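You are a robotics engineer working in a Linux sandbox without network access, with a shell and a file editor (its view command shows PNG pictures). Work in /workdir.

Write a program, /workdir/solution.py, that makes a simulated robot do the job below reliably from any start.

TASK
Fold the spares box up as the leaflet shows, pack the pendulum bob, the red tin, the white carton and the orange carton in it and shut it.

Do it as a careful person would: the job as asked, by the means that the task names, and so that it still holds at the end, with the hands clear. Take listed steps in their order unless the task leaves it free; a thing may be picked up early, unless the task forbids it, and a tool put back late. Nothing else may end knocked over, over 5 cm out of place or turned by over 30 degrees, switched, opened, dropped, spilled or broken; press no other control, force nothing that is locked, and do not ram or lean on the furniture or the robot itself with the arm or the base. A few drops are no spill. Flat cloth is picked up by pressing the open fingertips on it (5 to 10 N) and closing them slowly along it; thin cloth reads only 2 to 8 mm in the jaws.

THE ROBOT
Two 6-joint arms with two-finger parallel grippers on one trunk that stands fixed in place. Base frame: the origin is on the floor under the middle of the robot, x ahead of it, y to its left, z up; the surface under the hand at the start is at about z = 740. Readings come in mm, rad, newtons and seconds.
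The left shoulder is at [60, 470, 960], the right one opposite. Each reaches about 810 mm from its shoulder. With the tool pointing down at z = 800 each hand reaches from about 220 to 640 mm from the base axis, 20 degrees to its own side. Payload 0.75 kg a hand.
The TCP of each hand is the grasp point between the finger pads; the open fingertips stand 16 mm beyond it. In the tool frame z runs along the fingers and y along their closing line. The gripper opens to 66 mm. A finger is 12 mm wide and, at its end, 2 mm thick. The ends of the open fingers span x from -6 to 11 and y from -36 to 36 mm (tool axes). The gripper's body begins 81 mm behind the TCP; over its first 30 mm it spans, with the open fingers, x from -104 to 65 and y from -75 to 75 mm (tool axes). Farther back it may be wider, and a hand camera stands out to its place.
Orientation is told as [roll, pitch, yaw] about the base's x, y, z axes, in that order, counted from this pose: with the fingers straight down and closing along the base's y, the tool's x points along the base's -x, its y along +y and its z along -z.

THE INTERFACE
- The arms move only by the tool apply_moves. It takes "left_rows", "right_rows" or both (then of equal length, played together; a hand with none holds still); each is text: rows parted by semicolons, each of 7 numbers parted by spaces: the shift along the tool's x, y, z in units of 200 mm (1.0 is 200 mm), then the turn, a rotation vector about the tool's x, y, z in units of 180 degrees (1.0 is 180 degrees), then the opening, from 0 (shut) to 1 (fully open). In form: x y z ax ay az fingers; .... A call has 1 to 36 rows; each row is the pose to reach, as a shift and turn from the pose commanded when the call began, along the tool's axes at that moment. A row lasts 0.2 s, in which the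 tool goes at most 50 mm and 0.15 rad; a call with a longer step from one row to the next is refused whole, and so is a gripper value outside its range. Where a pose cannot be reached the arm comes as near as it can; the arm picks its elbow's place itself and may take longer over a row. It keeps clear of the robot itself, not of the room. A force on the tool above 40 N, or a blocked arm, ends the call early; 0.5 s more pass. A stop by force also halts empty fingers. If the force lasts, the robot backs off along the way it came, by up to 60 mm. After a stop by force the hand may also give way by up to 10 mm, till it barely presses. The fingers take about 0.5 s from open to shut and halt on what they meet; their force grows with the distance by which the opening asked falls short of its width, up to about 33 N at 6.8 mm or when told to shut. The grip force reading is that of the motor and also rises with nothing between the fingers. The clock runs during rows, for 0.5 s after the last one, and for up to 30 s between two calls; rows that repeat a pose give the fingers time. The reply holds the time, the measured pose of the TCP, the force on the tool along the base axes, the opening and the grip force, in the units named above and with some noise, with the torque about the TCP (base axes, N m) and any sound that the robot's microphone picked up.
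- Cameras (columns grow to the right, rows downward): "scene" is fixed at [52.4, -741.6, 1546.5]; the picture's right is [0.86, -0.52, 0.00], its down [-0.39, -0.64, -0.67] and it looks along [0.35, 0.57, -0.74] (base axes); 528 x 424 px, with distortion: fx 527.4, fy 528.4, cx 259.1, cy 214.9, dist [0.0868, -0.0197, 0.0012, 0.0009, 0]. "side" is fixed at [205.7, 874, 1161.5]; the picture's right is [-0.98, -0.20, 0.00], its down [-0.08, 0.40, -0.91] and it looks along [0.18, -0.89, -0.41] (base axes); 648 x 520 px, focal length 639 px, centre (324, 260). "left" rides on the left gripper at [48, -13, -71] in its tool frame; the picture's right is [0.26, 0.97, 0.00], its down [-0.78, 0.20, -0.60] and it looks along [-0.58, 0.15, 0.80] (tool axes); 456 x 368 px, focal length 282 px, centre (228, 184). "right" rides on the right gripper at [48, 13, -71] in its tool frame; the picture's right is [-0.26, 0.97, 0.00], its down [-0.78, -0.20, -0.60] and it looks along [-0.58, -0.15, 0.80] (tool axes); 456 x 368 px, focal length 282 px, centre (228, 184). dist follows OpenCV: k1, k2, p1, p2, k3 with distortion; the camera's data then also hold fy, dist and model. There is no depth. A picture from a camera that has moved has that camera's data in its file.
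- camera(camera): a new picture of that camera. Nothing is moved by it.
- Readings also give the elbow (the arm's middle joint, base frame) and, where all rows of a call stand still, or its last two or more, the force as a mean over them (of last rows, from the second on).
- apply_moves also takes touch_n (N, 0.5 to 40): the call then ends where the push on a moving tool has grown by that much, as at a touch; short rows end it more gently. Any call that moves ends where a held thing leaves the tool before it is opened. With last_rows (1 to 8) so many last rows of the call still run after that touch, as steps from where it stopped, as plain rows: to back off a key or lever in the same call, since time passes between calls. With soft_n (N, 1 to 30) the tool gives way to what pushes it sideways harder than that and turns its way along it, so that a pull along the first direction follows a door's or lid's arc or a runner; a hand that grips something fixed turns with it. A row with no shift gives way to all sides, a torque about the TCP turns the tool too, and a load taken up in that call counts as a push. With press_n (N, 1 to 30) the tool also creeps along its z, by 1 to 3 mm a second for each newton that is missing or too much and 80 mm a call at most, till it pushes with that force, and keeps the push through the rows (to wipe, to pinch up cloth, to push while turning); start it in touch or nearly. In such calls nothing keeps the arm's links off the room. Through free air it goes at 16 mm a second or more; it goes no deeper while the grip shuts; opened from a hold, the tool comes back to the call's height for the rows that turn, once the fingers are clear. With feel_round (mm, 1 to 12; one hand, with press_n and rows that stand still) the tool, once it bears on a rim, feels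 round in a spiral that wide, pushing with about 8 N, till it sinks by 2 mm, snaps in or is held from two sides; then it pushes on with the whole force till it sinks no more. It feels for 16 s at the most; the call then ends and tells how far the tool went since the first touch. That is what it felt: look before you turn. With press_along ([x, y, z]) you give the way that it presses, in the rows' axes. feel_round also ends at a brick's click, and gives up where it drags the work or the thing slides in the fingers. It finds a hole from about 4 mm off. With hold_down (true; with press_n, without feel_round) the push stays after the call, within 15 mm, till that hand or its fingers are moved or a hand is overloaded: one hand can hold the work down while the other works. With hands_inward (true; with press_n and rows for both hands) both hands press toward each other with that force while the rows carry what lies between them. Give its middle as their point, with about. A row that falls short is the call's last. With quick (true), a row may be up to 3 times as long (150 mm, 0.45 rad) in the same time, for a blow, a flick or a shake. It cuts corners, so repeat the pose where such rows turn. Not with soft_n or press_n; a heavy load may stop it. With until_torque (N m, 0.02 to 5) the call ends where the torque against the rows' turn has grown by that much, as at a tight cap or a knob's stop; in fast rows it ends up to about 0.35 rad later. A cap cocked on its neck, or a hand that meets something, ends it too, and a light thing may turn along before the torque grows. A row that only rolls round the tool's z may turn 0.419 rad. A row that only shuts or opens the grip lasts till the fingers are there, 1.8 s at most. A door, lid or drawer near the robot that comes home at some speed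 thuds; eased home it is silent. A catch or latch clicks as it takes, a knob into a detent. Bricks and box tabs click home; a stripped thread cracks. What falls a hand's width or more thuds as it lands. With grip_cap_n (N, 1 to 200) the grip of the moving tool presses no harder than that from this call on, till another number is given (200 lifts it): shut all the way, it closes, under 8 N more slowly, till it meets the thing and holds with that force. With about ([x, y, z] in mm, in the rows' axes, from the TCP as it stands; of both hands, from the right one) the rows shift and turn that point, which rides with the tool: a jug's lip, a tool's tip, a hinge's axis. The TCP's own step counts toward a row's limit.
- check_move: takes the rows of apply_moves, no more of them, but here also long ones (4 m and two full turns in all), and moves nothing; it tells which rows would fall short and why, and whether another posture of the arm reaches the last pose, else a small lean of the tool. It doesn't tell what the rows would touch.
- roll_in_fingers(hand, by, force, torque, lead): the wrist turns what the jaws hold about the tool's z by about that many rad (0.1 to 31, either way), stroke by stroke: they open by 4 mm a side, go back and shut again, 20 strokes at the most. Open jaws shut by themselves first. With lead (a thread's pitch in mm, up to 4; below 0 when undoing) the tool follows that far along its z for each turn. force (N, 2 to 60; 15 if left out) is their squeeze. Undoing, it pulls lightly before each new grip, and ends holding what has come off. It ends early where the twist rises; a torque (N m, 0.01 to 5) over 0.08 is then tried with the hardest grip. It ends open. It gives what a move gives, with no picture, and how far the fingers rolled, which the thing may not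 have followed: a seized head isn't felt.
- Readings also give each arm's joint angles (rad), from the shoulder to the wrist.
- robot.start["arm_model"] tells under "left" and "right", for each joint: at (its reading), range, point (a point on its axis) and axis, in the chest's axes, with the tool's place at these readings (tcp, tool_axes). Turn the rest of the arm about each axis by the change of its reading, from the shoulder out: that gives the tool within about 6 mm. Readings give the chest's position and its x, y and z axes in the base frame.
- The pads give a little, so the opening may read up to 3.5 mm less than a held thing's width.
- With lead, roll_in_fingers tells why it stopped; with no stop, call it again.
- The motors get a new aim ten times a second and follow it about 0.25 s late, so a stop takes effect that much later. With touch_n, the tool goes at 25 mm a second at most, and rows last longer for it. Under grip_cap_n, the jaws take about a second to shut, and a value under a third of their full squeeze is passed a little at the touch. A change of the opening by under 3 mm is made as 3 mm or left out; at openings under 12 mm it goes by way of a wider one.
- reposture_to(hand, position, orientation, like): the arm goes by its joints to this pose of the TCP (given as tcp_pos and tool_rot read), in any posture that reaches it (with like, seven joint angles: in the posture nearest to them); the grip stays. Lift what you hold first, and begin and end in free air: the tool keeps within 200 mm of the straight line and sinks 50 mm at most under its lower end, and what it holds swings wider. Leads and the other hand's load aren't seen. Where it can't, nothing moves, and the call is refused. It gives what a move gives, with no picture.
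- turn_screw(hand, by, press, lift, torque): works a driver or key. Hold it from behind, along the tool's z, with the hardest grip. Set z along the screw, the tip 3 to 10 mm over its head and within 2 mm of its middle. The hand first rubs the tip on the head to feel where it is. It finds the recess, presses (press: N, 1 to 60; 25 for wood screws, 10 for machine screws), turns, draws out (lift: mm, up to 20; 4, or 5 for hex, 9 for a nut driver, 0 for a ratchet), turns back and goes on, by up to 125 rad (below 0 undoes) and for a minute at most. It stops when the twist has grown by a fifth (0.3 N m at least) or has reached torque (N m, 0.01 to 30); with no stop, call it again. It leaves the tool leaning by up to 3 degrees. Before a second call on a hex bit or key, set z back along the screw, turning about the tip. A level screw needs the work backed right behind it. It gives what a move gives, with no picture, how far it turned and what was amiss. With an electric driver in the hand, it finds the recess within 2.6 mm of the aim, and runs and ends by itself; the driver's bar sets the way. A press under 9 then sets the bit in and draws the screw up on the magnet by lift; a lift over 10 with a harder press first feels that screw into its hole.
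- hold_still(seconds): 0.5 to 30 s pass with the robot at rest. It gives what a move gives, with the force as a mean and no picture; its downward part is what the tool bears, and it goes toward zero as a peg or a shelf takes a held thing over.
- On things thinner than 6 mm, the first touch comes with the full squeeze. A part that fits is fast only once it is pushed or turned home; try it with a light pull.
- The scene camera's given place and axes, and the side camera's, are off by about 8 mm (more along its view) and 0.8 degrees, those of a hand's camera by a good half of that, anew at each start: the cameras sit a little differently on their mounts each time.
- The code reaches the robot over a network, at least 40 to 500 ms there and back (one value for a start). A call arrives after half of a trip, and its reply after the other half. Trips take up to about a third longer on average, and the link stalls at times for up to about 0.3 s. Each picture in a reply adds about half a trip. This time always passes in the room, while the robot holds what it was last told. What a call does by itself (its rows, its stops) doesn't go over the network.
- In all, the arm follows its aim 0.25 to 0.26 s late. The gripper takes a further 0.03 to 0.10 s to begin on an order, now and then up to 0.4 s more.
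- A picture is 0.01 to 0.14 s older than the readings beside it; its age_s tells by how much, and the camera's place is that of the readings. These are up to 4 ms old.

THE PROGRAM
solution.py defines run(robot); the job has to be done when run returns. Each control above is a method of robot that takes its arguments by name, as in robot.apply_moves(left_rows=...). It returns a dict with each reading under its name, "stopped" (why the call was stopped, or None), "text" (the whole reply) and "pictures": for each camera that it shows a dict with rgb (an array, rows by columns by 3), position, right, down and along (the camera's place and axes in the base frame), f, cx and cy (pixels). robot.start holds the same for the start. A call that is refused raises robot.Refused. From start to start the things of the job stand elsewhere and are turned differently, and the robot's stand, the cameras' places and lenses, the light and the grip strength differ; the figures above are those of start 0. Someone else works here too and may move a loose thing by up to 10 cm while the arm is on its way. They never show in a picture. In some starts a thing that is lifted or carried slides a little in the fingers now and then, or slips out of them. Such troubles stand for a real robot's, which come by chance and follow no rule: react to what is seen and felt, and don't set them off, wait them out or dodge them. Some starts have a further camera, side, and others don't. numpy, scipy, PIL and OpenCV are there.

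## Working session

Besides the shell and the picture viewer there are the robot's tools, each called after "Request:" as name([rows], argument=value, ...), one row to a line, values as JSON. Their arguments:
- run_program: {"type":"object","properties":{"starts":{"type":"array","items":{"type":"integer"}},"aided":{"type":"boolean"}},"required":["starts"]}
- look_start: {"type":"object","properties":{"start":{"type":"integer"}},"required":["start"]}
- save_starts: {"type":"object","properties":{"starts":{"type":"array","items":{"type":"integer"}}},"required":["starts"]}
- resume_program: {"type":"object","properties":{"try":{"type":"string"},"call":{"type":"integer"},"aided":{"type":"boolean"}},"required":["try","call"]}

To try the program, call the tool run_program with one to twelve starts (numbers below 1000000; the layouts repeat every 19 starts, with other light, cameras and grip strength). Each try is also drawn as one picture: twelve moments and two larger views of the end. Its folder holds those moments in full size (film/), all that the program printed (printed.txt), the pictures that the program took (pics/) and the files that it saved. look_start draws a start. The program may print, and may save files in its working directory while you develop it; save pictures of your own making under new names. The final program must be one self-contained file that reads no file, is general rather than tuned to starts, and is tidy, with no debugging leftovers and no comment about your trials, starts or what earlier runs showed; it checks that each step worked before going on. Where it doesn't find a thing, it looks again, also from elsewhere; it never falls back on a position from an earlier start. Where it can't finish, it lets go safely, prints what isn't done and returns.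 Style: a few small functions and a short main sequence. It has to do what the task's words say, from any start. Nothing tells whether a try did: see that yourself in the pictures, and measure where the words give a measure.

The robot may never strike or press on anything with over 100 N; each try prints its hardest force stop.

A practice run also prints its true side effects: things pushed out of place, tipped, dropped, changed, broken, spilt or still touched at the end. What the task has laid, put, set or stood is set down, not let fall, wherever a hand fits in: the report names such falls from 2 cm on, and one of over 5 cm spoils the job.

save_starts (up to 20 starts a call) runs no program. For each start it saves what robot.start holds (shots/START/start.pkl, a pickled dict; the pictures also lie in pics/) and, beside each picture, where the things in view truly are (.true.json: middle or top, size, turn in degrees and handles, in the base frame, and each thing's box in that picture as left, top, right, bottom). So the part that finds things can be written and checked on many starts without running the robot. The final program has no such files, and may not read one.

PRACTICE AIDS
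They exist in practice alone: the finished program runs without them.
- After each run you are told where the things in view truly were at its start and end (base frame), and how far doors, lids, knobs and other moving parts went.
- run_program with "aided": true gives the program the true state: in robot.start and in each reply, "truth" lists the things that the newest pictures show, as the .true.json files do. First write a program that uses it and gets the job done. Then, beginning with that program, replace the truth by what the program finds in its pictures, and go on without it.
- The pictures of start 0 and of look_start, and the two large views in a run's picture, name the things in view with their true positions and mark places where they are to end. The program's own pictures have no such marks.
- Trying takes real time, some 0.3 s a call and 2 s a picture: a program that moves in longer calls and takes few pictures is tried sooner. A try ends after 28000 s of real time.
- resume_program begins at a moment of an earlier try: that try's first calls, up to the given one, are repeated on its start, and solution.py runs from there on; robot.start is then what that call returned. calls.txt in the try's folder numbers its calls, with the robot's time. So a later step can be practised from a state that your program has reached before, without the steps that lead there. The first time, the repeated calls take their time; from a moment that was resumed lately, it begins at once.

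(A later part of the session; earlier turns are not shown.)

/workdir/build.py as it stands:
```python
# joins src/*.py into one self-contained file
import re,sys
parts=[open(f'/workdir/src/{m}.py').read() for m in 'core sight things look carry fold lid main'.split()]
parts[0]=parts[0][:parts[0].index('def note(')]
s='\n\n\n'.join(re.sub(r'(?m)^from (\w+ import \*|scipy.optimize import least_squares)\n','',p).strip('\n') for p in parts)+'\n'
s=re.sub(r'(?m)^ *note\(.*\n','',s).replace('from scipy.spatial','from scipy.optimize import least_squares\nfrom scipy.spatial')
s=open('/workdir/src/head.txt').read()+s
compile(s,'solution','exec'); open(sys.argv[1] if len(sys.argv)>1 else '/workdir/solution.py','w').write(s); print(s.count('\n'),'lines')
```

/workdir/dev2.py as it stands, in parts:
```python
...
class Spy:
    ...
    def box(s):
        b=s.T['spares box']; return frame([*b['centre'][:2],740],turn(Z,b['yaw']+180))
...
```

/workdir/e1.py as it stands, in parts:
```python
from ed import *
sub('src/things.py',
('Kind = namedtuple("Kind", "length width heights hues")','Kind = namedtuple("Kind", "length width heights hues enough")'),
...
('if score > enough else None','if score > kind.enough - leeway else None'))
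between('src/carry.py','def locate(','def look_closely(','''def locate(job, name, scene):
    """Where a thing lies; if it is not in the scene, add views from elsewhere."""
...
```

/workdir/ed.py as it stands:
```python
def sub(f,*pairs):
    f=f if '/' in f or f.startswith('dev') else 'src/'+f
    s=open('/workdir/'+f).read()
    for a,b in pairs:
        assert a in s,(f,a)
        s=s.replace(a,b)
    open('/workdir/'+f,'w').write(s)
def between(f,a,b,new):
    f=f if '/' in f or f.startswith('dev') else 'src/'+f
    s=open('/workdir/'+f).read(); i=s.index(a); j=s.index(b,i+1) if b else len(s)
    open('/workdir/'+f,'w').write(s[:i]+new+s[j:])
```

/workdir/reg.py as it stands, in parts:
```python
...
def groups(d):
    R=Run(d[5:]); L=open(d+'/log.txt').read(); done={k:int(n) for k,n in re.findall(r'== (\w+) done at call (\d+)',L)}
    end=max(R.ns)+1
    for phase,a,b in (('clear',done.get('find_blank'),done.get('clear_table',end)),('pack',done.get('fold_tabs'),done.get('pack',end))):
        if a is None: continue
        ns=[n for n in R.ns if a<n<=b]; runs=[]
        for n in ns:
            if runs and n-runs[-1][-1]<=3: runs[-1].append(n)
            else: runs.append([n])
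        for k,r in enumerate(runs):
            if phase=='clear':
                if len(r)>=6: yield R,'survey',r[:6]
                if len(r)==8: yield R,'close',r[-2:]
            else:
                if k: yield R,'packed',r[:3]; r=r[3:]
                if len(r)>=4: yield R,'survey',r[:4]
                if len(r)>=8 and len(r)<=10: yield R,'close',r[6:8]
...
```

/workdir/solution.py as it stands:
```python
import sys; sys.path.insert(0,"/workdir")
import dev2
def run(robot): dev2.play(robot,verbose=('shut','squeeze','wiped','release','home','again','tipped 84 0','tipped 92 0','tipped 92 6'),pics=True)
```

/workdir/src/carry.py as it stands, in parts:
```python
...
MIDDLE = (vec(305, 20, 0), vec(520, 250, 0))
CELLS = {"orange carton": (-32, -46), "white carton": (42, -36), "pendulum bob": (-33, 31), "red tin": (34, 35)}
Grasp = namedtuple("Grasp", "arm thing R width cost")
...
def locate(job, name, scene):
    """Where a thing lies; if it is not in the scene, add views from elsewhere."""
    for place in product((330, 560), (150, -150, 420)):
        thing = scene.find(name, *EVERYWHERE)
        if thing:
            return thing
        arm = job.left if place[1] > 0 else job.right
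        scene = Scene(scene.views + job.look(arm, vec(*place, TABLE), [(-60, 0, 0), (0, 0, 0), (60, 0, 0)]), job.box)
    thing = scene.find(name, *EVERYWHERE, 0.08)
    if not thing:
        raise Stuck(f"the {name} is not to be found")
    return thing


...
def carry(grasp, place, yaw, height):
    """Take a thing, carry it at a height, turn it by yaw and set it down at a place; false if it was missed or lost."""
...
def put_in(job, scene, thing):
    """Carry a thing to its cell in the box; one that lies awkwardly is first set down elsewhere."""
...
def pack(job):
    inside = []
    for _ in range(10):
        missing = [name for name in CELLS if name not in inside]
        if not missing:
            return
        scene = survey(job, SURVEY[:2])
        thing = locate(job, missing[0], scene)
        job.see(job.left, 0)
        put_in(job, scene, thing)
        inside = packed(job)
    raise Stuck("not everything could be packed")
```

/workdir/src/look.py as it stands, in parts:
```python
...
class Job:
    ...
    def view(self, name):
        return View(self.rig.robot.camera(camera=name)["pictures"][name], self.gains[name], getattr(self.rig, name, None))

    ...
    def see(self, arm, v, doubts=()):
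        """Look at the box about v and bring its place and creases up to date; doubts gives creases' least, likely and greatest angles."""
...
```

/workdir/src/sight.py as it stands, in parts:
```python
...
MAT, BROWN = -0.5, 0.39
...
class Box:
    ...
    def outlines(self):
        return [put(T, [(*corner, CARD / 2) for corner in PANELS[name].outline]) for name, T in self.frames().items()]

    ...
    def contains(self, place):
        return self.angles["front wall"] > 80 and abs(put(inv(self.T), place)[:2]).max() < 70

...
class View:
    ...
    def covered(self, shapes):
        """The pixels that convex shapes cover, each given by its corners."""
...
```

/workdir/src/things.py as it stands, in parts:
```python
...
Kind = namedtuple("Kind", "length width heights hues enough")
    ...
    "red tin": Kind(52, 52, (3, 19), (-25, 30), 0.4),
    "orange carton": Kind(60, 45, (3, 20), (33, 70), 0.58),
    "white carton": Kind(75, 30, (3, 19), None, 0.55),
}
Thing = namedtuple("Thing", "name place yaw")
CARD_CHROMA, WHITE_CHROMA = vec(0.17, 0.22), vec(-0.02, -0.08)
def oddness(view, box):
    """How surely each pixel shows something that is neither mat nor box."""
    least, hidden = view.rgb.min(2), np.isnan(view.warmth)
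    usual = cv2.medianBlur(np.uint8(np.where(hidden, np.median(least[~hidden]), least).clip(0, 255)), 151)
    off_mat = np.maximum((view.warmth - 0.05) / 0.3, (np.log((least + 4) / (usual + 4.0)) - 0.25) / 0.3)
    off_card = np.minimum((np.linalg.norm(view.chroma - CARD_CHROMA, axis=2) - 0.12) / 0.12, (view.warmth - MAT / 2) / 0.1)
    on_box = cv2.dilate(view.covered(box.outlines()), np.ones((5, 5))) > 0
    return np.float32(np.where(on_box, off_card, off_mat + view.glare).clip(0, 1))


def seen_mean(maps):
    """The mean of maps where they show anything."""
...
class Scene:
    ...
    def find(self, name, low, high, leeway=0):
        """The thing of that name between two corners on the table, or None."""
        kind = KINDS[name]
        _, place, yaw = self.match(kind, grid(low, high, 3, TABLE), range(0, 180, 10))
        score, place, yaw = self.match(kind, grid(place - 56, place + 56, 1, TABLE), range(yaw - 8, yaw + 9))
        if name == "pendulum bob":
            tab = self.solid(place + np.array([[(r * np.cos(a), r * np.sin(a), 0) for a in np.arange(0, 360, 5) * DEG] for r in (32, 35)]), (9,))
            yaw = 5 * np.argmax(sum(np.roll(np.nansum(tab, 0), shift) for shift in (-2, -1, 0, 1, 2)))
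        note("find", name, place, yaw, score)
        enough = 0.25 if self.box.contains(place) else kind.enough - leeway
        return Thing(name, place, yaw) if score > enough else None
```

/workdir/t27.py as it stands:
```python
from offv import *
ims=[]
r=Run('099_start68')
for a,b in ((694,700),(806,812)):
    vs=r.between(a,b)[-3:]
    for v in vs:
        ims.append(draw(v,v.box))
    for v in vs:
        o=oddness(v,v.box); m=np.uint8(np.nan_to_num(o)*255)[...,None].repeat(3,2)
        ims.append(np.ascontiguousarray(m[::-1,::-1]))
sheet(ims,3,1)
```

View /workdir/v/a.png

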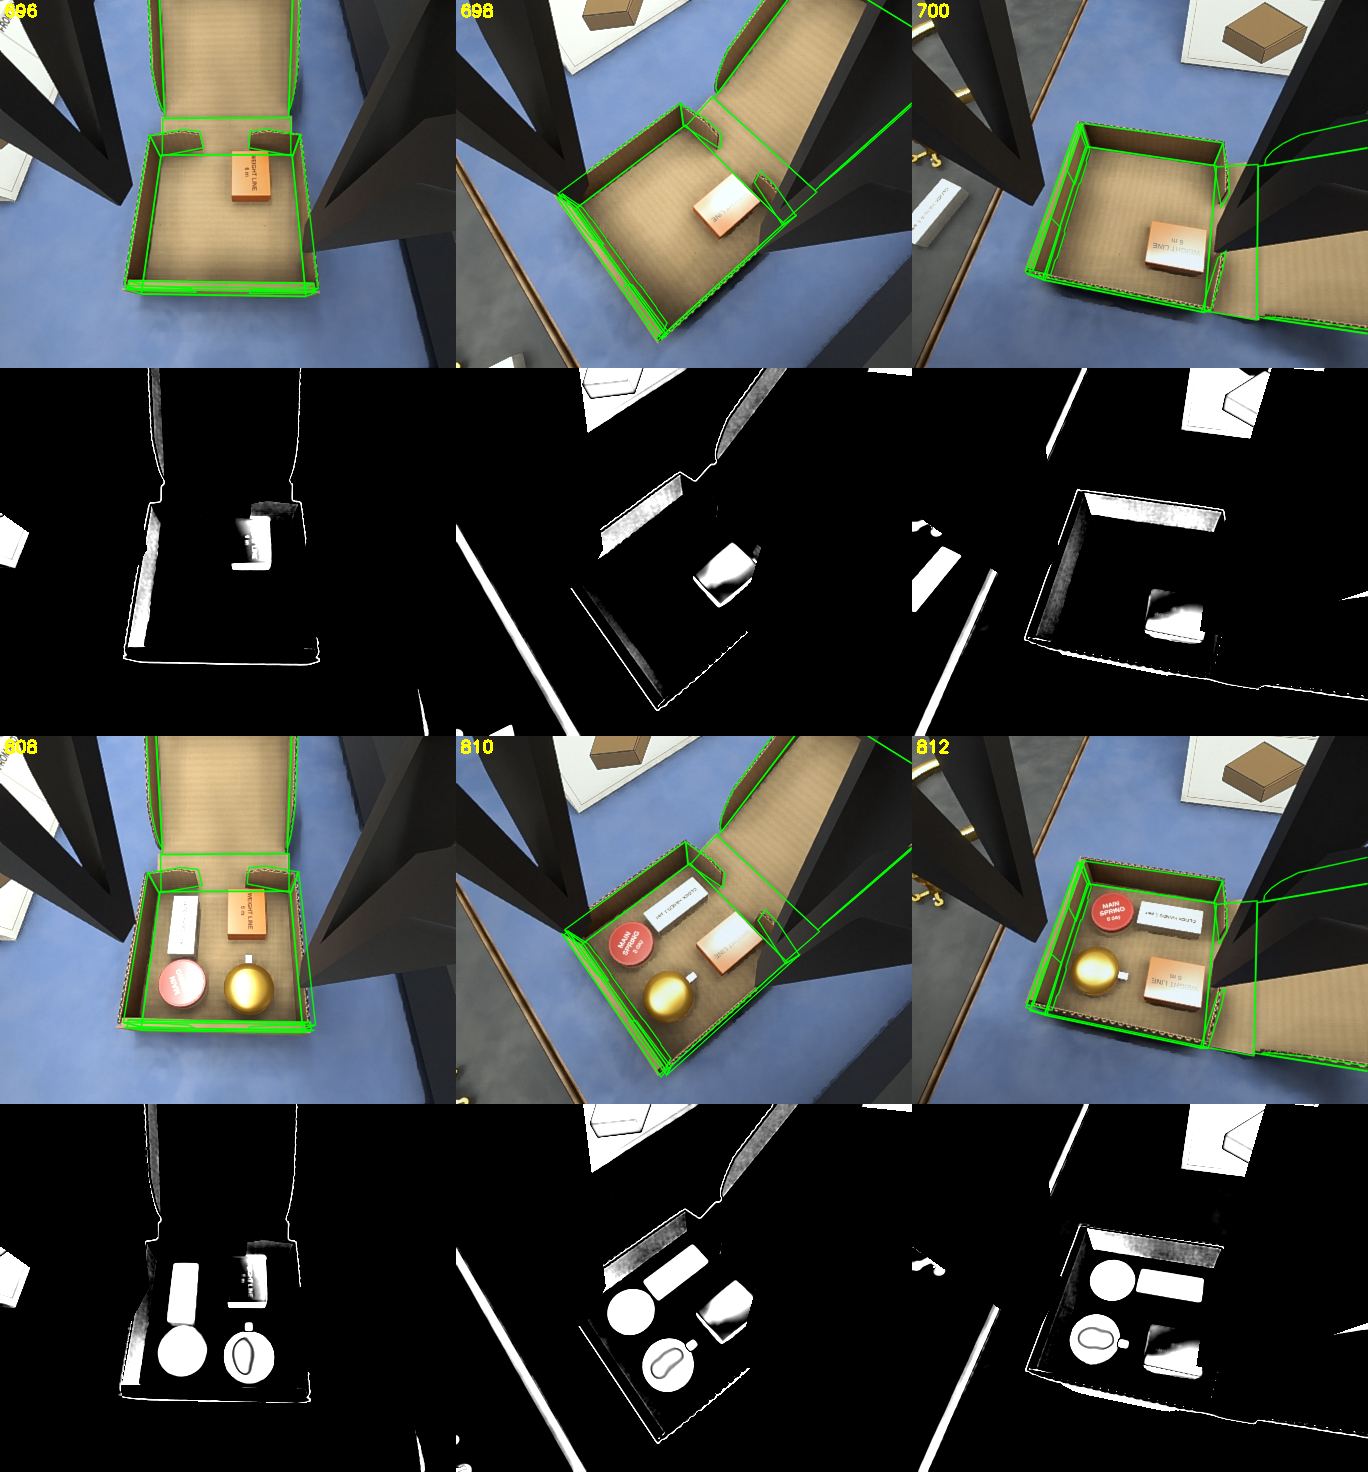

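```bash
cd /workdir && export OMP_NUM_THREADS=1 OPENBLAS_NUM_THREADS=1; sed -i "s/if phase=='clear':/if phase=='clear' and os.environ.get('ONLY'): continue\n            if phase=='clear':/" reg.py && time ONLY=1 python3 reg.py '09[789]' 12 && python3 - <<'E'
from ed import *
sub('src/things.py',('''    off_card = np.minimum((np.linalg.norm(view.chroma - CARD_CHROMA, axis=2) - 0.12) / 0.12, (view.warmth - MAT / 2) / 0.1)
    on_box = cv2.dilate(view.covered(box.outlines()), np.ones((5, 5))) > 0
''','''    on_box = cv2.dilate(view.covered(box.outlines()), np.ones((5, 5))) > 0
    light = view.rgb[..., 0] / np.percentile(np.r_[view.rgb[on_box & (view.card > 0), 0], 255], 85)
    tinted = np.minimum((np.linalg.norm(view.chroma - CARD_CHROMA, axis=2) - 0.12) / 0.12, (light - 0.42) / 0.15)
    off_card = np.minimum(np.maximum(tinted, (light - 1.1) / 0.08), (view.warmth - MAT / 2) / 0.1)
'''))
E
ONLY=1 python3 reg.py '09[789]' 12; python3 t27.py
```

```text
survey pendulum bob 69 score [73. 78. 83. 86.] err [3. 5. 5.] yaw [2. 5. 6.]
survey red tin 94 score [74. 80. 86. 90.] err [3. 6. 7.] yaw [0. 0. 0.]
survey orange carton 21 score [62. 62. 72. 79.] err [ 3. 10. 13.] yaw [ 1. 89. 90.]
survey white carton 48 score [45. 61. 77. 85.] err [  2.   6. 564.] yaw [ 1.  2. 33.]
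close pendulum bob 21 score [78. 80. 83. 87.] err [3. 4. 5.] yaw [3. 4. 6.]
close red tin 25 score [83. 83. 85. 89.] err [4. 5. 6.] yaw [0. 0. 0.]
close orange carton 24 score [60. 61. 75. 82.] err [3. 4. 5.] yaw [1. 1. 1.]
close white carton 19 score [63. 85. 88. 91.] err [2. 5. 7.] yaw [0. 1. 1.]
packed pendulum bob 47 score [71. 73. 77. 84.] err [1. 2. 3.] yaw [2. 4. 4.]
packed red tin 22 score [73. 75. 83. 87.] err [2. 4. 4.] yaw [0. 0. 0.]
packed orange carton 95 score [27. 44. 50. 60.] err [  3.  10. 164.] yaw [ 1.  8. 90.]
packed white carton 68 score [65. 74. 83. 90.] err [3. 4. 5.] yaw [1. 1. 2.]
absent pendulum bob 48 score [ 0. -0. -0.  0.]
absent red tin 73 score [0. 0. 1. 8.]
absent white carton 27 score [ 0.  2.  2. 44.]
21 bad
097_start30 654 survey orange carton 0.62 [  5. -10.] -90 [431. 492.]
098_start42 674 packed orange carton 0.35 [127.  -8.] -8 [342.  -8.]
098_start42 724 packed orange carton 0.34 [125.  -8.] -9 [340.  -7.]
098_start42 752 packed orange carton 0.34 [133.  -8.] -9 [339.  -7.]
098_start45 628 survey white carton 0.45 [ 383. -414.] -33 [238. 270.]
098_start45 656 survey white carton 0.45 [ 381. -413.] -32 [238. 270.]
098_start45 770 packed orange carton 0.27 [127. 103.] 8 [349.  -3.]
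098_start51 713 packed orange carton 0.45 [-3.  8.] 89 [339.  -2.]
098_start51 769 packed orange carton 0.44 [-5.  9.] 88 [341.  -2.]
098_start51 797 packed orange carton 0.45 [-3. 10.] 88 [341.  -2.]
098_start53 708 survey orange carton 0.62 [11. -7.] -89 [411. 369.]
099_start51 667 survey orange carton 0.62 [-6. -1.] 87 [433. 411.]
survey pendulum bob 69 score [73. 78. 83. 86.] err [3. 5. 5.] yaw [2. 5. 6.]
survey red tin 94 score [74. 80. 86. 90.] err [3. 6. 7.] yaw [0. 0. 0.]
survey orange carton 21 score [62. 62. 72. 79.] err [ 3. 10. 13.] yaw [ 1. 89. 90.]
survey white carton 48 score [45. 61. 77. 85.] err [  2.   6. 564.] yaw [ 1.  2. 33.]
close pendulum bob 21 score [78. 80. 83. 87.] err [3. 4. 5.] yaw [3. 4. 6.]
close red tin 25 score [83. 83. 85. 89.] err [4. 5. 6.] yaw [0. 0. 0.]
close orange carton 24 score [67. 71. 76. 82.] err [3. 4. 5.] yaw [1. 1. 2.]
close white carton 19 score [63. 85. 88. 91.] err [2. 5. 7.] yaw [0. 1. 1.]
packed pendulum bob 47 score [76. 82. 85. 88.] err [2. 2. 3.] yaw [2. 4. 4.]
packed red tin 22 score [72. 75. 83. 87.] err [2. 4. 4.] yaw [0. 0. 0.]
packed orange carton 95 score [50. 65. 79. 84.] err [1. 2. 4.] yaw [1. 1. 2.]
packed white carton 68 score [65. 74. 83. 90.] err [3. 4. 5.] yaw [1. 1. 2.]
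absent pendulum bob 48 score [0. 0. 0. 0.]
absent red tin 73 score [0. 0. 0. 6.]
absent white carton 27 score [ 0.  1.  1. 30.]
8 bad
097_start30 654 survey orange carton 0.62 [  5. -10.] -90 [431. 492.]
098_start45 628 survey white carton 0.45 [ 383. -414.] -33 [238. 270.]
098_start45 656 survey white carton 0.45 [ 381. -413.] -32 [238. 270.]
098_start53 708 survey orange carton 0.62 [11. -7.] -89 [411. 369.]
099_start51 667 survey orange carton 0.62 [-6. -1.] 87 [433. 411.]
099_start52 640 survey orange carton 0.62 [-1. 10.] 89 [418. 431.]
099_start73 598 survey white carton 0.50 [-2.  1.] 1 [255. 303.]
099_start73 626 survey white carton 0.48 [-1.  1.] 2 [255. 303.]
real	1m0.740s
user	1m50.487s
sys	0m5.126s
```

View /workdir/v/a.png

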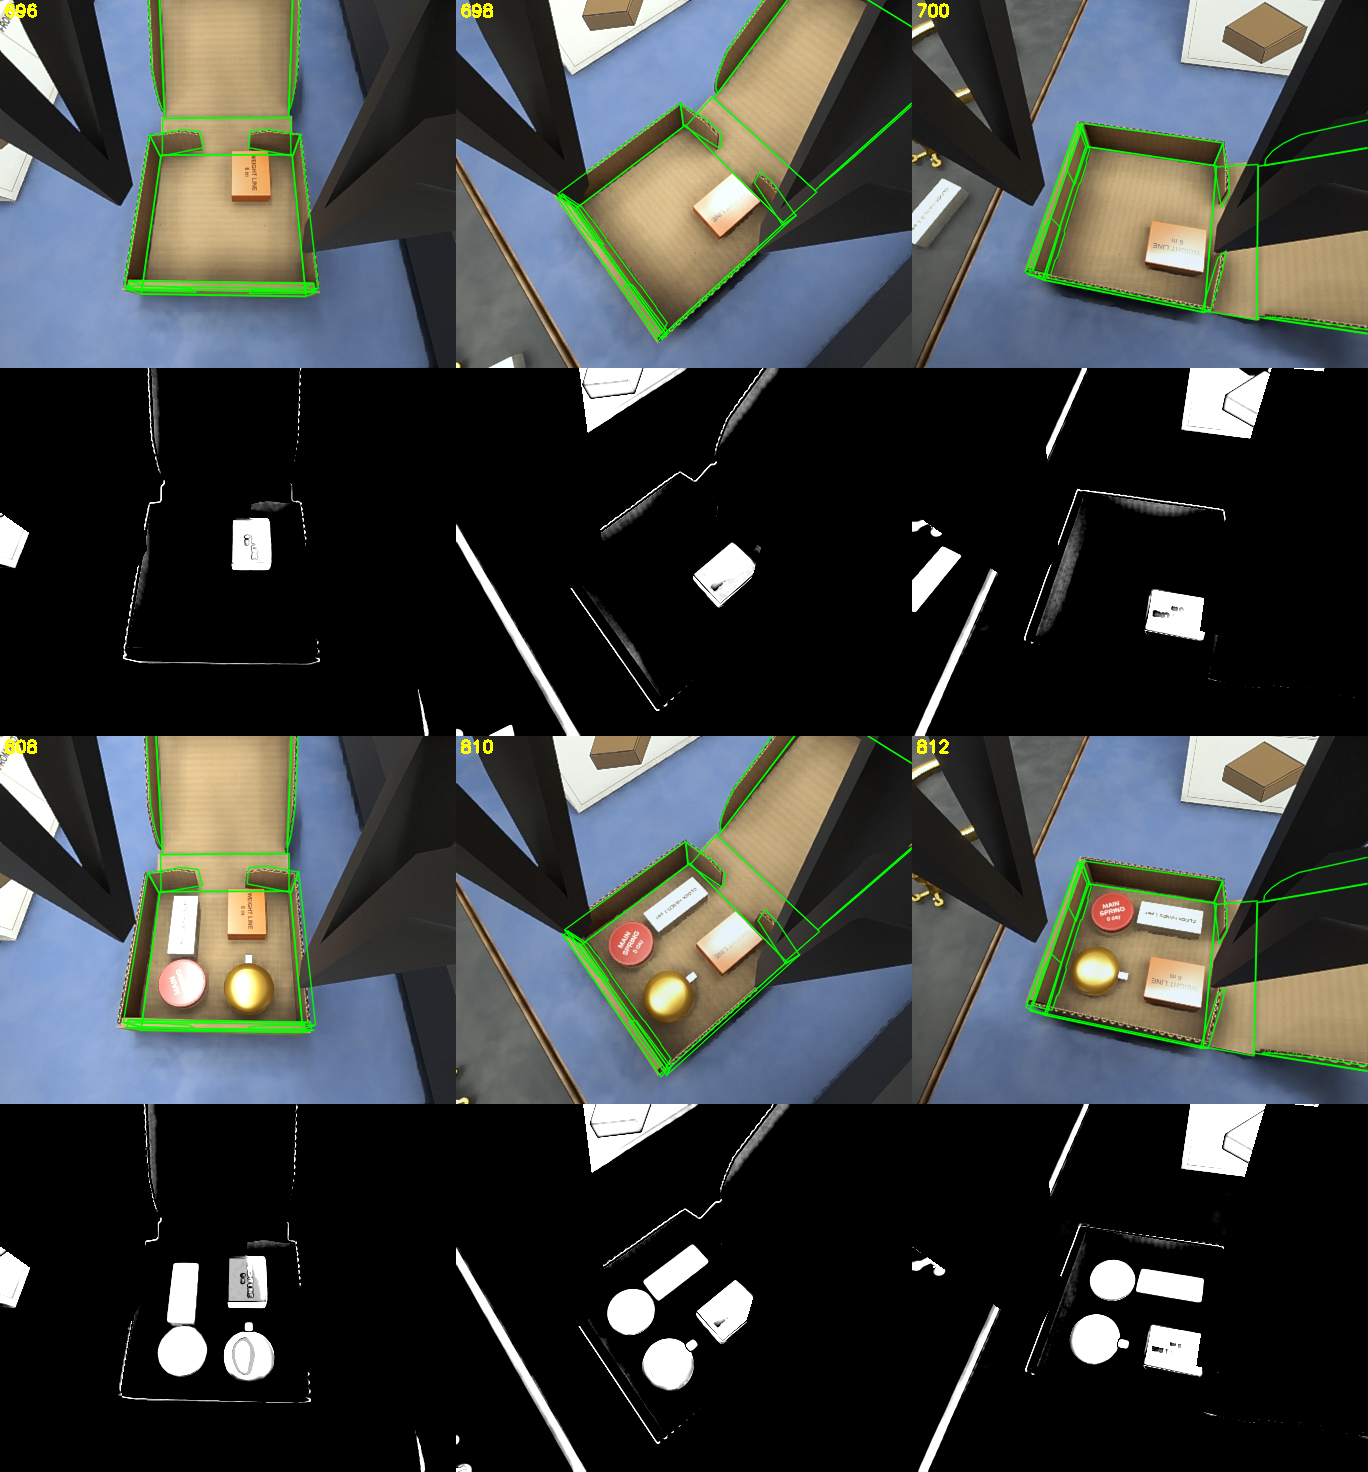

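```bash
cd /workdir && python3 - <<'E'
from ed import *
sub('src/things.py',('enough = 0.25 if','enough = 0.38 if'),('''    "orange carton": Kind(60, 45, (3, 20), (33, 70), 0.58),
    "white carton": Kind(75, 30, (3, 19), None, 0.55),
''','''    "white carton": Kind(75, 30, (3, 19), None, 0.55),
    "orange carton": Kind(60, 45, (3, 20), (33, 70), 0.58),
'''))
sub('src/carry.py',('''CELLS = {"orange carton": (-32, -46), "white carton": (42, -36), "pendulum bob": (-33, 31), "red tin": (34, 35)}''','''CELLS = {"pendulum bob": (-33, 31), "red tin": (34, 35), "white carton": (42, -36), "orange carton": (-32, -46)}'''),
('''        job.see(job.left, 0)
        put_in(job, scene, thing)
''','''        if job.box.contains(thing.place):
            inside.append(thing.name)
            continue
        job.see(job.left, 0)
        put_in(job, scene, thing)
'''),('''    if not thing:
        return
    for grasp, half''','''    if not thing or job.box.contains(thing.place):
        return
    for grasp, half'''))
E
python3 build.py && python3 -m pyflakes solution.py; python3 -c "import solution"
```

```text
1601 lines
python3.13: No module named pyflakes
```

Request:
run_program(starts=[190,191,193,194,195,197,199,200,201,202,207,208])

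```text
start 190: the program ran to its end; ended at 2051 s after 849 calls; force stops 0; side effects: none; picture: runs/100_start190/film.png
truly, at the start (base frame, mm): spares box middle [402.0, -218.0, 741.0], turned -168.0 degrees; pendulum bob middle [257.0, 120.0, 749.0], turned -18.0 degrees; spares box inside top [402.0, -220.0, 743.0], turned -168.0 degrees; red tin middle [537.0, -63.0, 749.0], turned -157.0 degrees; white carton middle [275.0, 397.0, 749.0], turned 56.0 degrees; orange carton middle [395.0, 53.0, 750.0], turned -81.0 degrees; spares box back wall middle [425.0, -327.0, 741.0], turned to -0.0 degrees (shut 90.0, open 0.0); spares box left side middle [510.0, -194.0, 741.0], turned to 0.0 degrees (shut 90.0, open 0.0); spares box left back ear middle [534.0, -303.0, 741.0], turned to 0.0 degrees (shut 90.0, open 0.0); spares box right side middle [293.0, -242.0, 741.0], turned to 0.0 degrees (shut 90.0, open 0.0); spares box right back ear middle [317.0, -350.0, 741.0], turned to 0.0 degrees (shut 90.0, open 0.0); spares box front wall middle [378.0, -109.0, 741.0], turned to -0.0 degrees (shut 90.0, open 0.0); spares box lid middle [448.0, -430.0, 741.0], turned to 0.0 degrees (shut 90.0, open 0.0); spares box left front ear middle [486.0, -85.0, 741.0], turned to -0.0 degrees (shut 90.0, open 0.0); spares box left lid wing middle [547.0, -412.0, 741.0], turned to 0.0 degrees (shut 90.0, open 0.0); spares box wall top middle [372.0, -82.0, 741.0], turned to -0.0 degrees (shut 90.0, open 0.0)
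truly, at the end (base frame, mm): spares box middle [362.0, 50.0, 741.0], turned -179.0 degrees; pendulum bob middle [328.0, 84.0, 752.0], turned 2.0 degrees; spares box inside top [362.0, 48.0, 743.0], turned -179.0 degrees; red tin middle [394.0, 90.0, 752.0], turned -103.0 degrees; white carton middle [405.0, 10.0, 752.0], turned -90.0 degrees; orange carton middle [330.0, 5.0, 753.0], turned -89.0 degrees; pendulum spider middle [402.0, 330.0, 765.0], turned -92.0 degrees; yellow carton middle [260.0, -635.0, 750.0], turned -10.0 degrees; green carton middle [400.0, -640.0, 749.0], turned 7.0 degrees; hour two tile middle [460.0, 570.0, 745.0], turned -95.0 degrees; spares box wall top middle [361.0, 133.0, 791.0], turned to 89.6 degrees (shut 90.0, open 0.0); gilt bezel ring middle [570.0, 395.0, 748.0], turned -90.0 degrees; spares box front wall middle [361.0, 137.0, 766.0], turned to 89.4 degrees (shut 90.0, open 0.0); spares box right front ear middle [303.0, 133.0, 766.0], turned to 89.6 degrees (shut 90.0, open 0.0); spares box inner wall middle [361.0, 130.0, 766.0], turned to 89.5 degrees (shut 90.0, open 0.0); spares box lid flap middle [361.0, 125.0, 773.0], turned to 87.7 degrees (shut 90.0, open 0.0)
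truly, parts that move: spares box back wall turns from 90 (shut) to 0 (open) degrees: -0 at the start, -0.2 to 90.5 on the way, 87.3 at the end; spares box left side turns from 90 (shut) to 0 (open) degrees: 0 at the start, 0 to 139.2 on the way, 89.5 at the end; spares box left back ear turns from 90 (shut) to 0 (open) degrees: 0 at the start, -9.6 to 152.5 on the way, 89.4 at the end; spares box right side turns from 90 (shut) to 0 (open) degrees: 0 at the start, 0 to 134.4 on the way, 89.5 at the end; spares box right back ear turns from 90 (shut) to 0 (open) degrees: 0 at the start, -0.4 to 151.7 on the way, 89.4 at the end; spares box front wall turns from 90 (shut) to 0 (open) degrees: -0 at the start, -0.2 to 90.8 on the way, 89.4 at the end; spares box lid turns from 90 (shut) to 0 (open) degrees: 0 at the start, -0.1 to 92.9 on the way, 91.8 at the end; spares box left front ear turns from 90 (shut) to 0 (open) degrees: -0 at the start, -9.6 to 157.3 on the way, 89.6 at the end
The box is folded, packed and shut.

start 191: the program ran to its end; ended at 2335 s after 797 calls; force stops 0; side effects: none; picture: runs/100_start191/film.png
truly, at the start (base frame, mm): spares box middle [284.0, -177.0, 741.0], turned 170.0 degrees; pendulum bob middle [260.0, 118.0, 749.0], turned 139.0 degrees; spares box inside top [284.0, -179.0, 743.0], turned 170.0 degrees; red tin middle [515.0, 25.0, 749.0], turned 68.0 degrees; white carton middle [407.0, 439.0, 749.0], turned -94.0 degrees; orange carton middle [442.0, 173.0, 750.0], turned 11.0 degrees; pendulum spider middle [402.0, 330.0, 765.0], turned -92.0 degrees; gilt bezel ring middle [570.0, 395.0, 748.0], turned -90.0 degrees; spares box front wall middle [303.0, -68.0, 741.0], turned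 to -0.0 degrees (shut 90.0, open 0.0); spares box wall top middle [308.0, -40.0, 741.0], turned to -0.0 degrees (shut 90.0, open 0.0); spares box inner wall middle [313.0, -13.0, 741.0], turned to -0.0 degrees (shut 90.0, open 0.0); spares box right front ear middle [194.0, -47.0, 741.0], turned to -0.0 degrees (shut 90.0, open 0.0); spares box right side middle [174.0, -158.0, 741.0], turned to 0.0 degrees (shut 90.0, open 0.0); spares box left front ear middle [413.0, -86.0, 741.0], turned to -0.0 degrees (shut 90.0, open 0.0); spares box left side middle [393.0, -197.0, 741.0], turned to 0.0 degrees (shut 90.0, open 0.0); spares box back wall middle [264.0, -287.0, 741.0], turned to -0.0 degrees (shut 90.0, open 0.0)
truly, at the end (base frame, mm): spares box middle [371.0, 42.0, 741.0], turned 179.0 degrees; pendulum bob middle [343.0, 78.0, 752.0], turned 174.0 degrees; spares box inside top [371.0, 40.0, 743.0], turned 179.0 degrees; red tin middle [408.0, 78.0, 752.0], turned 67.0 degrees; white carton middle [414.0, 10.0, 752.0], turned -91.0 degrees; orange carton middle [337.0, -5.0, 753.0], turned -91.0 degrees; pendulum spider middle [402.0, 330.0, 765.0], turned -92.0 degrees; yellow carton middle [260.0, -635.0, 750.0], turned -10.0 degrees; green carton middle [400.0, -640.0, 749.0], turned 7.0 degrees; hour two tile middle [460.0, 570.0, 745.0], turned -95.0 degrees; gilt bezel ring middle [570.0, 395.0, 748.0], turned -90.0 degrees; spares box wall top middle [373.0, 125.0, 791.0], turned to 90.0 degrees (shut 90.0, open 0.0); spares box right front ear middle [316.0, 126.0, 766.0], turned to 89.6 degrees (shut 90.0, open 0.0); spares box front wall middle [373.0, 128.0, 766.0], turned to 89.4 degrees (shut 90.0, open 0.0); spares box inner wall middle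 [373.0, 121.0, 766.0], turned to 89.2 degrees (shut 90.0, open 0.0); spares box lid flap middle [373.0, 117.0, 764.0], turned to 85.4 degrees (shut 90.0, open 0.0)
truly, parts that move: spares box front wall turns from 90 (shut) to 0 (open) degrees: -0 at the start, -0.2 to 90.6 on the way, 89.4 at the end; spares box wall top turns from 90 (shut) to 0 (open) degrees: -0 at the start, -0 to 106.9 on the way, 90 at the end; spares box inner wall turns from 90 (shut) to 0 (open) degrees: -0 at the start, -0 to 109.5 on the way, 89.2 at the end; spares box right front ear turns from 90 (shut) to 0 (open) degrees: -0 at the start, -10.4 to 152.5 on the way, 89.6 at the end; spares box right side turns from 90 (shut) to 0 (open) degrees: 0 at the start, 0 to 139.5 on the way, 89.6 at the end; spares box left front ear turns from 90 (shut) to 0 (open) degrees: -0 at the start, -10.2 to 156 on the way, 89.6 at the end; spares box left side turns from 90 (shut) to 0 (open) degrees: 0 at the start, 0 to 139.4 on the way, 89.6 at the end; spares box back wall turns from 90 (shut) to 0 (open) degrees: -0 at the start, -0.5 to 90.5 on the way, 88 at the end
The box is folded, packed and shut.

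start 193: the program ran to its end; ended at 2220 s after 810 calls; force stops 0; side effects: none; picture: runs/100_start193/film.png
truly, at the start (base frame, mm): spares box middle [390.0, -164.0, 741.0], turned 164.0 degrees; pendulum bob middle [472.0, 149.0, 749.0], turned -8.0 degrees; spares box inside top [390.0, -165.0, 743.0], turned 164.0 degrees; red tin middle [422.0, 54.0, 749.0], turned -123.0 degrees; white carton middle [388.0, 319.0, 749.0], turned -88.0 degrees; orange carton middle [637.0, 106.0, 750.0], turned -164.0 degrees; spares box right side middle [283.0, -133.0, 741.0], turned to 0.0 degrees (shut 90.0, open 0.0); spares box right front ear middle [314.0, -25.0, 741.0], turned to -0.0 degrees (shut 90.0, open 0.0); spares box front wall middle [421.0, -57.0, 741.0], turned to -0.0 degrees (shut 90.0, open 0.0); spares box right back ear middle [253.0, -240.0, 741.0], turned to 0.0 degrees (shut 90.0, open 0.0); spares box wall top middle [428.0, -30.0, 741.0], turned to -0.0 degrees (shut 90.0, open 0.0); spares box back wall middle [360.0, -271.0, 741.0], turned to -0.0 degrees (shut 90.0, open 0.0); pendulum spider middle [452.0, 330.0, 765.0], turned -92.0 degrees; spares box inner wall middle [436.0, -3.0, 741.0], turned to 0.0 degrees (shut 90.0, open 0.0); spares box left side middle [497.0, -194.0, 741.0], turned to 0.0 degrees (shut 90.0, open 0.0); spares box left front ear middle [528.0, -86.0, 741.0], turned to -0.0 degrees (shut 90.0, open 0.0)
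truly, at the end (base frame, mm): spares box middle [369.0, 43.0, 741.0], turned -180.0 degrees; pendulum bob middle [334.0, 79.0, 752.0], turned 3.0 degrees; spares box inside top [369.0, 41.0, 743.0], turned -180.0 degrees; red tin middle [404.0, 84.0, 752.0], turned -119.0 degrees; white carton middle [413.0, 12.0, 752.0], turned -89.0 degrees; orange carton middle [339.0, -6.0, 753.0], turned 91.0 degrees; yellow carton middle [310.0, -635.0, 750.0], turned -10.0 degrees; pendulum spider middle [452.0, 330.0, 765.0], turned -92.0 degrees; green carton middle [450.0, -640.0, 749.0], turned 7.0 degrees; spares box wall top middle [369.0, 126.0, 791.0], turned to 90.0 degrees (shut 90.0, open 0.0); hour two tile middle [510.0, 570.0, 745.0], turned -95.0 degrees; spares box right front ear middle [312.0, 126.0, 766.0], turned to 89.6 degrees (shut 90.0, open 0.0); spares box front wall middle [369.0, 130.0, 766.0], turned to 89.4 degrees (shut 90.0, open 0.0); spares box lid flap middle [369.0, 118.0, 773.0], turned to 87.8 degrees (shut 90.0, open 0.0); spares box inner wall middle [369.0, 122.0, 766.0], turned to 89.1 degrees (shut 90.0, open 0.0); spares box left front ear middle [427.0, 126.0, 766.0], turned to 89.6 degrees (shut 90.0, open 0.0)
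truly, parts that move: spares box right side turns from 90 (shut) to 0 (open) degrees: 0 at the start, 0 to 139.2 on the way, 89.6 at the end; spares box right front ear turns from 90 (shut) to 0 (open) degrees: -0 at the start, -9.6 to 152.2 on the way, 89.6 at the end; spares box front wall turns from 90 (shut) to 0 (open) degrees: -0 at the start, -0.5 to 90.6 on the way, 89.4 at the end; spares box right back ear turns from 90 (shut) to 0 (open) degrees: 0 at the start, -9.6 to 152.3 on the way, 89.4 at the end; spares box wall top turns from 90 (shut) to 0 (open) degrees: -0 at the start, -0 to 109.6 on the way, 90 at the end; spares box back wall turns from 90 (shut) to 0 (open) degrees: -0 at the start, -0.3 to 90.6 on the way, 87.3 at the end; spares box inner wall turns from 90 (shut) to 0 (open) degrees: 0 at the start, 0 to 107.7 on the way, 89.1 at the end; spares box left side turns from 90 (shut) to 0 (open) degrees: 0 at the start, 0 to 142.7 on the way, 89.6 at the end
The box is folded, packed and shut.

start 194: the program ran to its end; ended at 1974 s after 760 calls; force stops 0; side effects: none; picture: runs/100_start194/film.png
truly, at the start (base frame, mm): spares box middle [392.0, -188.0, 741.0], turned 166.0 degrees; pendulum bob middle [412.0, 52.0, 749.0], turned -23.0 degrees; spares box inside top [392.0, -190.0, 743.0], turned 166.0 degrees; red tin middle [299.0, 163.0, 749.0], turned 131.0 degrees; white carton middle [269.0, 313.0, 749.0], turned 23.0 degrees; orange carton middle [610.0, 190.0, 750.0], turned -41.0 degrees; pendulum spider middle [402.0, 330.0, 765.0], turned -92.0 degrees; spares box right side middle [284.0, -162.0, 741.0], turned to 0.0 degrees (shut 90.0, open 0.0); spares box right front ear middle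 [311.0, -53.0, 741.0], turned to -0.0 degrees (shut 90.0, open 0.0); spares box front wall middle [419.0, -80.0, 741.0], turned to -0.0 degrees (shut 90.0, open 0.0); spares box wall top middle [425.0, -53.0, 741.0], turned to -0.0 degrees (shut 90.0, open 0.0); spares box inner wall middle [432.0, -27.0, 741.0], turned to 0.0 degrees (shut 90.0, open 0.0); spares box right back ear middle [258.0, -270.0, 741.0], turned to 0.0 degrees (shut 90.0, open 0.0); spares box back wall middle [366.0, -296.0, 741.0], turned to -0.0 degrees (shut 90.0, open 0.0); spares box left side middle [500.0, -215.0, 741.0], turned to 0.0 degrees (shut 90.0, open 0.0); spares box left front ear middle [527.0, -105.0, 741.0], turned to -0.0 degrees (shut 90.0, open 0.0)
truly, at the end (base frame, mm): spares box middle [371.0, 43.0, 741.0], turned 178.0 degrees; pendulum bob middle [340.0, 72.0, 752.0], turned -4.0 degrees; spares box inside top [371.0, 41.0, 743.0], turned 178.0 degrees; red tin middle [409.0, 80.0, 752.0], turned 137.0 degrees; white carton middle [410.0, 9.0, 752.0], turned -93.0 degrees; orange carton middle [338.0, 3.0, 753.0], turned -92.0 degrees; pendulum spider middle [402.0, 330.0, 765.0], turned -92.0 degrees; yellow carton middle [260.0, -635.0, 750.0], turned -10.0 degrees; green carton middle [400.0, -640.0, 749.0], turned 7.0 degrees; hour two tile middle [460.0, 570.0, 745.0], turned -95.0 degrees; spares box wall top middle [374.0, 126.0, 790.0], turned to 91.0 degrees (shut 90.0, open 0.0); gilt bezel ring middle [570.0, 395.0, 748.0], turned -90.0 degrees; spares box right front ear middle [317.0, 128.0, 766.0], turned to 89.6 degrees (shut 90.0, open 0.0); spares box front wall middle [374.0, 129.0, 766.0], turned to 89.4 degrees (shut 90.0, open 0.0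); spares box lid flap middle [374.0, 118.0, 774.0], turned to 87.9 degrees (shut 90.0, open 0.0); spares box inner wall middle [374.0, 122.0, 766.0], turned to 88.2 degrees (shut 90.0, open 0.0)
truly, parts that move: spares box right side turns from 90 (shut) to 0 (open) degrees: 0 at the start, 0 to 139 on the way, 89.6 at the end; spares box right front ear turns from 90 (shut) to 0 (open) degrees: -0 at the start, -9.1 to 152.7 on the way, 89.6 at the end; spares box front wall turns from 90 (shut) to 0 (open) degrees: -0 at the start, -0.5 to 90.7 on the way, 89.4 at the end; spares box wall top turns from 90 (shut) to 0 (open) degrees: -0 at the start, -0.2 to 110.7 on the way, 91 at the end; spares box inner wall turns from 90 (shut) to 0 (open) degrees: 0 at the start, 0 to 109.1 on the way, 88.2 at the end; spares box right back ear turns from 90 (shut) to 0 (open) degrees: 0 at the start, -9.1 to 149.9 on the way, 89.4 at the end; spares box back wall turns from 90 (shut) to 0 (open) degrees: -0 at the start, -0.2 to 90.5 on the way, 87.3 at the end; spares box left side turns from 90 (shut) to 0 (open) degrees: 0 at the start, 0 to 139.9 on the way, 89.6 at the end
The box is folded, packed and shut.

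start 195: the program ran to its end; ended at 1879 s after 766 calls; force stops 0; side effects: none; picture: runs/100_start195/film.png
truly, at the start (base frame, mm): spares box middle [405.0, -245.0, 741.0], turned 160.0 degrees; pendulum bob middle [571.0, 120.0, 749.0], turned 107.0 degrees; spares box inside top [405.0, -247.0, 743.0], turned 160.0 degrees; red tin middle [412.0, 6.0, 749.0], turned 73.0 degrees; white carton middle [255.0, 393.0, 749.0], turned 94.0 degrees; orange carton middle [501.0, 25.0, 750.0], turned -166.0 degrees; pendulum spider middle [452.0, 280.0, 765.0], turned -92.0 degrees; spares box right side middle [300.0, -208.0, 741.0], turned to 0.0 degrees (shut 90.0, open 0.0); spares box front wall middle [442.0, -140.0, 741.0], turned to -0.0 degrees (shut 90.0, open 0.0); spares box right front ear middle [338.0, -102.0, 741.0], turned to -0.0 degrees (shut 90.0, open 0.0); spares box back wall middle [368.0, -350.0, 741.0], turned to -0.0 degrees (shut 90.0, open 0.0); spares box right back ear middle [264.0, -312.0, 741.0], turned to 0.0 degrees (shut 90.0, open 0.0); spares box wall top middle [452.0, -114.0, 741.0], turned to -0.0 degrees (shut 90.0, open 0.0); spares box left side middle [510.0, -282.0, 741.0], turned to 0.0 degrees (shut 90.0, open 0.0); spares box inner wall middle [461.0, -88.0, 741.0], turned to 0.0 degrees (shut 90.0, open 0.0); spares box left front ear middle [547.0, -176.0, 741.0], turned to -0.0 degrees (shut 90.0, open 0.0)
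truly, at the end (base frame, mm): spares box middle [376.0, 40.0, 741.0], turned -179.0 degrees; pendulum bob middle [341.0, 75.0, 752.0], turned 3.0 degrees; spares box inside top [376.0, 38.0, 743.0], turned -179.0 degrees; red tin middle [408.0, 80.0, 752.0], turned 89.0 degrees; white carton middle [419.0, 9.0, 752.0], turned 90.0 degrees; orange carton middle [348.0, -7.0, 753.0], turned 92.0 degrees; yellow carton middle [310.0, -685.0, 750.0], turned -10.0 degrees; pendulum spider middle [452.0, 280.0, 765.0], turned -92.0 degrees; green carton middle [450.0, -690.0, 749.0], turned 7.0 degrees; hour two tile middle [510.0, 520.0, 745.0], turned -95.0 degrees; spares box wall top middle [375.0, 124.0, 791.0], turned to 87.6 degrees (shut 90.0, open 0.0); spares box right front ear middle [317.0, 123.0, 766.0], turned to 89.6 degrees (shut 90.0, open 0.0); spares box front wall middle [375.0, 127.0, 766.0], turned to 89.4 degrees (shut 90.0, open 0.0); spares box inner wall middle [375.0, 120.0, 767.0], turned to 91.5 degrees (shut 90.0, open 0.0); spares box lid flap middle [375.0, 115.0, 773.0], turned to 87.6 degrees (shut 90.0, open 0.0); hour one tile middle [510.0, 605.0, 745.0], turned -71.0 degrees
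truly, parts that move: spares box right side turns from 90 (shut) to 0 (open) degrees: 0 at the start, 0 to 136 on the way, 89.6 at the end; spares box front wall turns from 90 (shut) to 0 (open) degrees: -0 at the start, -0.2 to 90.8 on the way, 89.4 at the end; spares box right front ear turns from 90 (shut) to 0 (open) degrees: -0 at the start, -3.1 to 148 on the way, 89.6 at the end; spares box back wall turns from 90 (shut) to 0 (open) degrees: -0 at the start, -0.3 to 90.6 on the way, 87.3 at the end; spares box right back ear turns from 90 (shut) to 0 (open) degrees: 0 at the start, -3.1 to 152.3 on the way, 89.4 at the end; spares box wall top turns from 90 (shut) to 0 (open) degrees: -0 at the start, -0.2 to 107.2 on the way, 87.6 at the end; spares box left side turns from 90 (shut) to 0 (open) degrees: 0 at the start, 0 to 141.6 on the way, 89.6 at the end; spares box inner wall turns from 90 (shut) to 0 (open) degrees: 0 at the start, 0 to 107.7 on the way, 91.5 at the end
The box is folded, packed and shut.

start 197: the program ran to its end; ended at 1579 s after 732 calls; force stops 0; side effects: none; picture: runs/100_start197/film.png
truly, at the start (base frame, mm): spares box middle [303.0, -229.0, 741.0], turned 157.0 degrees; pendulum bob middle [244.0, 44.0, 749.0], turned -139.0 degrees; spares box inside top [302.0, -230.0, 743.0], turned 157.0 degrees; red tin middle [601.0, 103.0, 749.0], turned -89.0 degrees; white carton middle [240.0, 268.0, 749.0], turned 116.0 degrees; orange carton middle [409.0, 41.0, 750.0], turned -79.0 degrees; pendulum spider middle [402.0, 330.0, 765.0], turned -92.0 degrees; spares box front wall middle [347.0, -126.0, 741.0], turned to -0.0 degrees (shut 90.0, open 0.0); spares box wall top middle [357.0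, -101.0, 741.0], turned to -0.0 degrees (shut 90.0, open 0.0); spares box inner wall middle [368.0, -75.0, 741.0], turned to -0.0 degrees (shut 90.0, open 0.0); spares box right front ear middle [245.0, -82.0, 741.0], turned to -0.0 degrees (shut 90.0, open 0.0); spares box left front ear middle [449.0, -169.0, 741.0], turned to -0.0 degrees (shut 90.0, open 0.0); spares box right side middle [201.0, -185.0, 741.0], turned to 0.0 degrees (shut 90.0, open 0.0); spares box left side middle [405.0, -272.0, 741.0], turned to -0.0 degrees (shut 90.0, open 0.0); spares box back wall middle [259.0, -331.0, 741.0], turned to -0.0 degrees (shut 90.0, open 0.0); gilt bezel ring middle [570.0, 395.0, 748.0], turned -90.0 degrees
truly, at the end (base frame, mm): spares box middle [369.0, -20.0, 741.0], turned -180.0 degrees; pendulum bob middle [316.0, 331.0, 749.0], turned -103.0 degrees; spares box inside top [369.0, -22.0, 743.0], turned -180.0 degrees; red tin middle [414.0, 471.0, 749.0], turned -80.0 degrees; white carton middle [240.0, 268.0, 749.0], turned 116.0 degrees; orange carton middle [312.0, 429.0, 750.0], turned -37.0 degrees; spares box inner wall middle [369.0, 75.0, 796.0], turned to 71.6 degrees (shut 90.0, open 0.0); spares box right front ear middle [308.0, 67.0, 770.0], turned to 81.2 degrees (shut 90.0, open 0.0); spares box wall top middle [369.0, 97.0, 784.0], turned to 33.4 degrees (shut 90.0, open 0.0); spares box right side middle [279.0, -21.0, 766.0], turned to 82.1 degrees (shut 90.0, open 0.0); yellow carton middle [260.0, -635.0, 750.0], turned -10.0 degrees; spares box front wall middle [369.0, 82.0, 761.0], turned to 51.8 degrees (shut 90.0, open 0.0); green carton middle [400.0, -640.0, 749.0], turned 7.0 degrees; spares box left front ear middle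 [430.0, 68.0, 770.0], turned to 80.9 degrees (shut 90.0, open 0.0); spares box right back ear middle [307.0, -110.0, 769.0], turned to 76.9 degrees (shut 90.0, open 0.0); spares box left side middle [459.0, -20.0, 766.0], turned to 81.7 degrees (shut 90.0, open 0.0)
truly, parts that move: spares box front wall turns from 90 (shut) to 0 (open) degrees: -0 at the start, -0.3 to 91 on the way, 51.8 at the end; spares box wall top turns from 90 (shut) to 0 (open) degrees: -0 at the start, -0.6 to 59.7 on the way, 33.4 at the end; spares box inner wall turns from 90 (shut) to 0 (open) degrees: -0 at the start, -0 to 121.2 on the way, 71.6 at the end; spares box right front ear turns from 90 (shut) to 0 (open) degrees: -0 at the start, -6.4 to 149.3 on the way, 81.2 at the end; spares box left front ear turns from 90 (shut) to 0 (open) degrees: -0 at the start, -4.5 to 155.2 on the way, 80.9 at the end; spares box right side turns from 90 (shut) to 0 (open) degrees: 0 at the start, 0 to 137.7 on the way, 82.1 at the end; spares box left side turns from 90 (shut) to 0 (open) degrees: -0 at the start, -0 to 136.7 on the way, 81.7 at the end; spares box back wall turns from 90 (shut) to 0 (open) degrees: -0 at the start, -0.2 to 0.5 on the way, 0 at the end
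Stopped, as the inner wall could not be rolled in. Not done: fold front, raise lid, fold tabs, pack, shut

start 199: the program ran to its end; ended at 1314 s after 526 calls; force stops 0; side effects: none; picture: runs/100_start199/film.png
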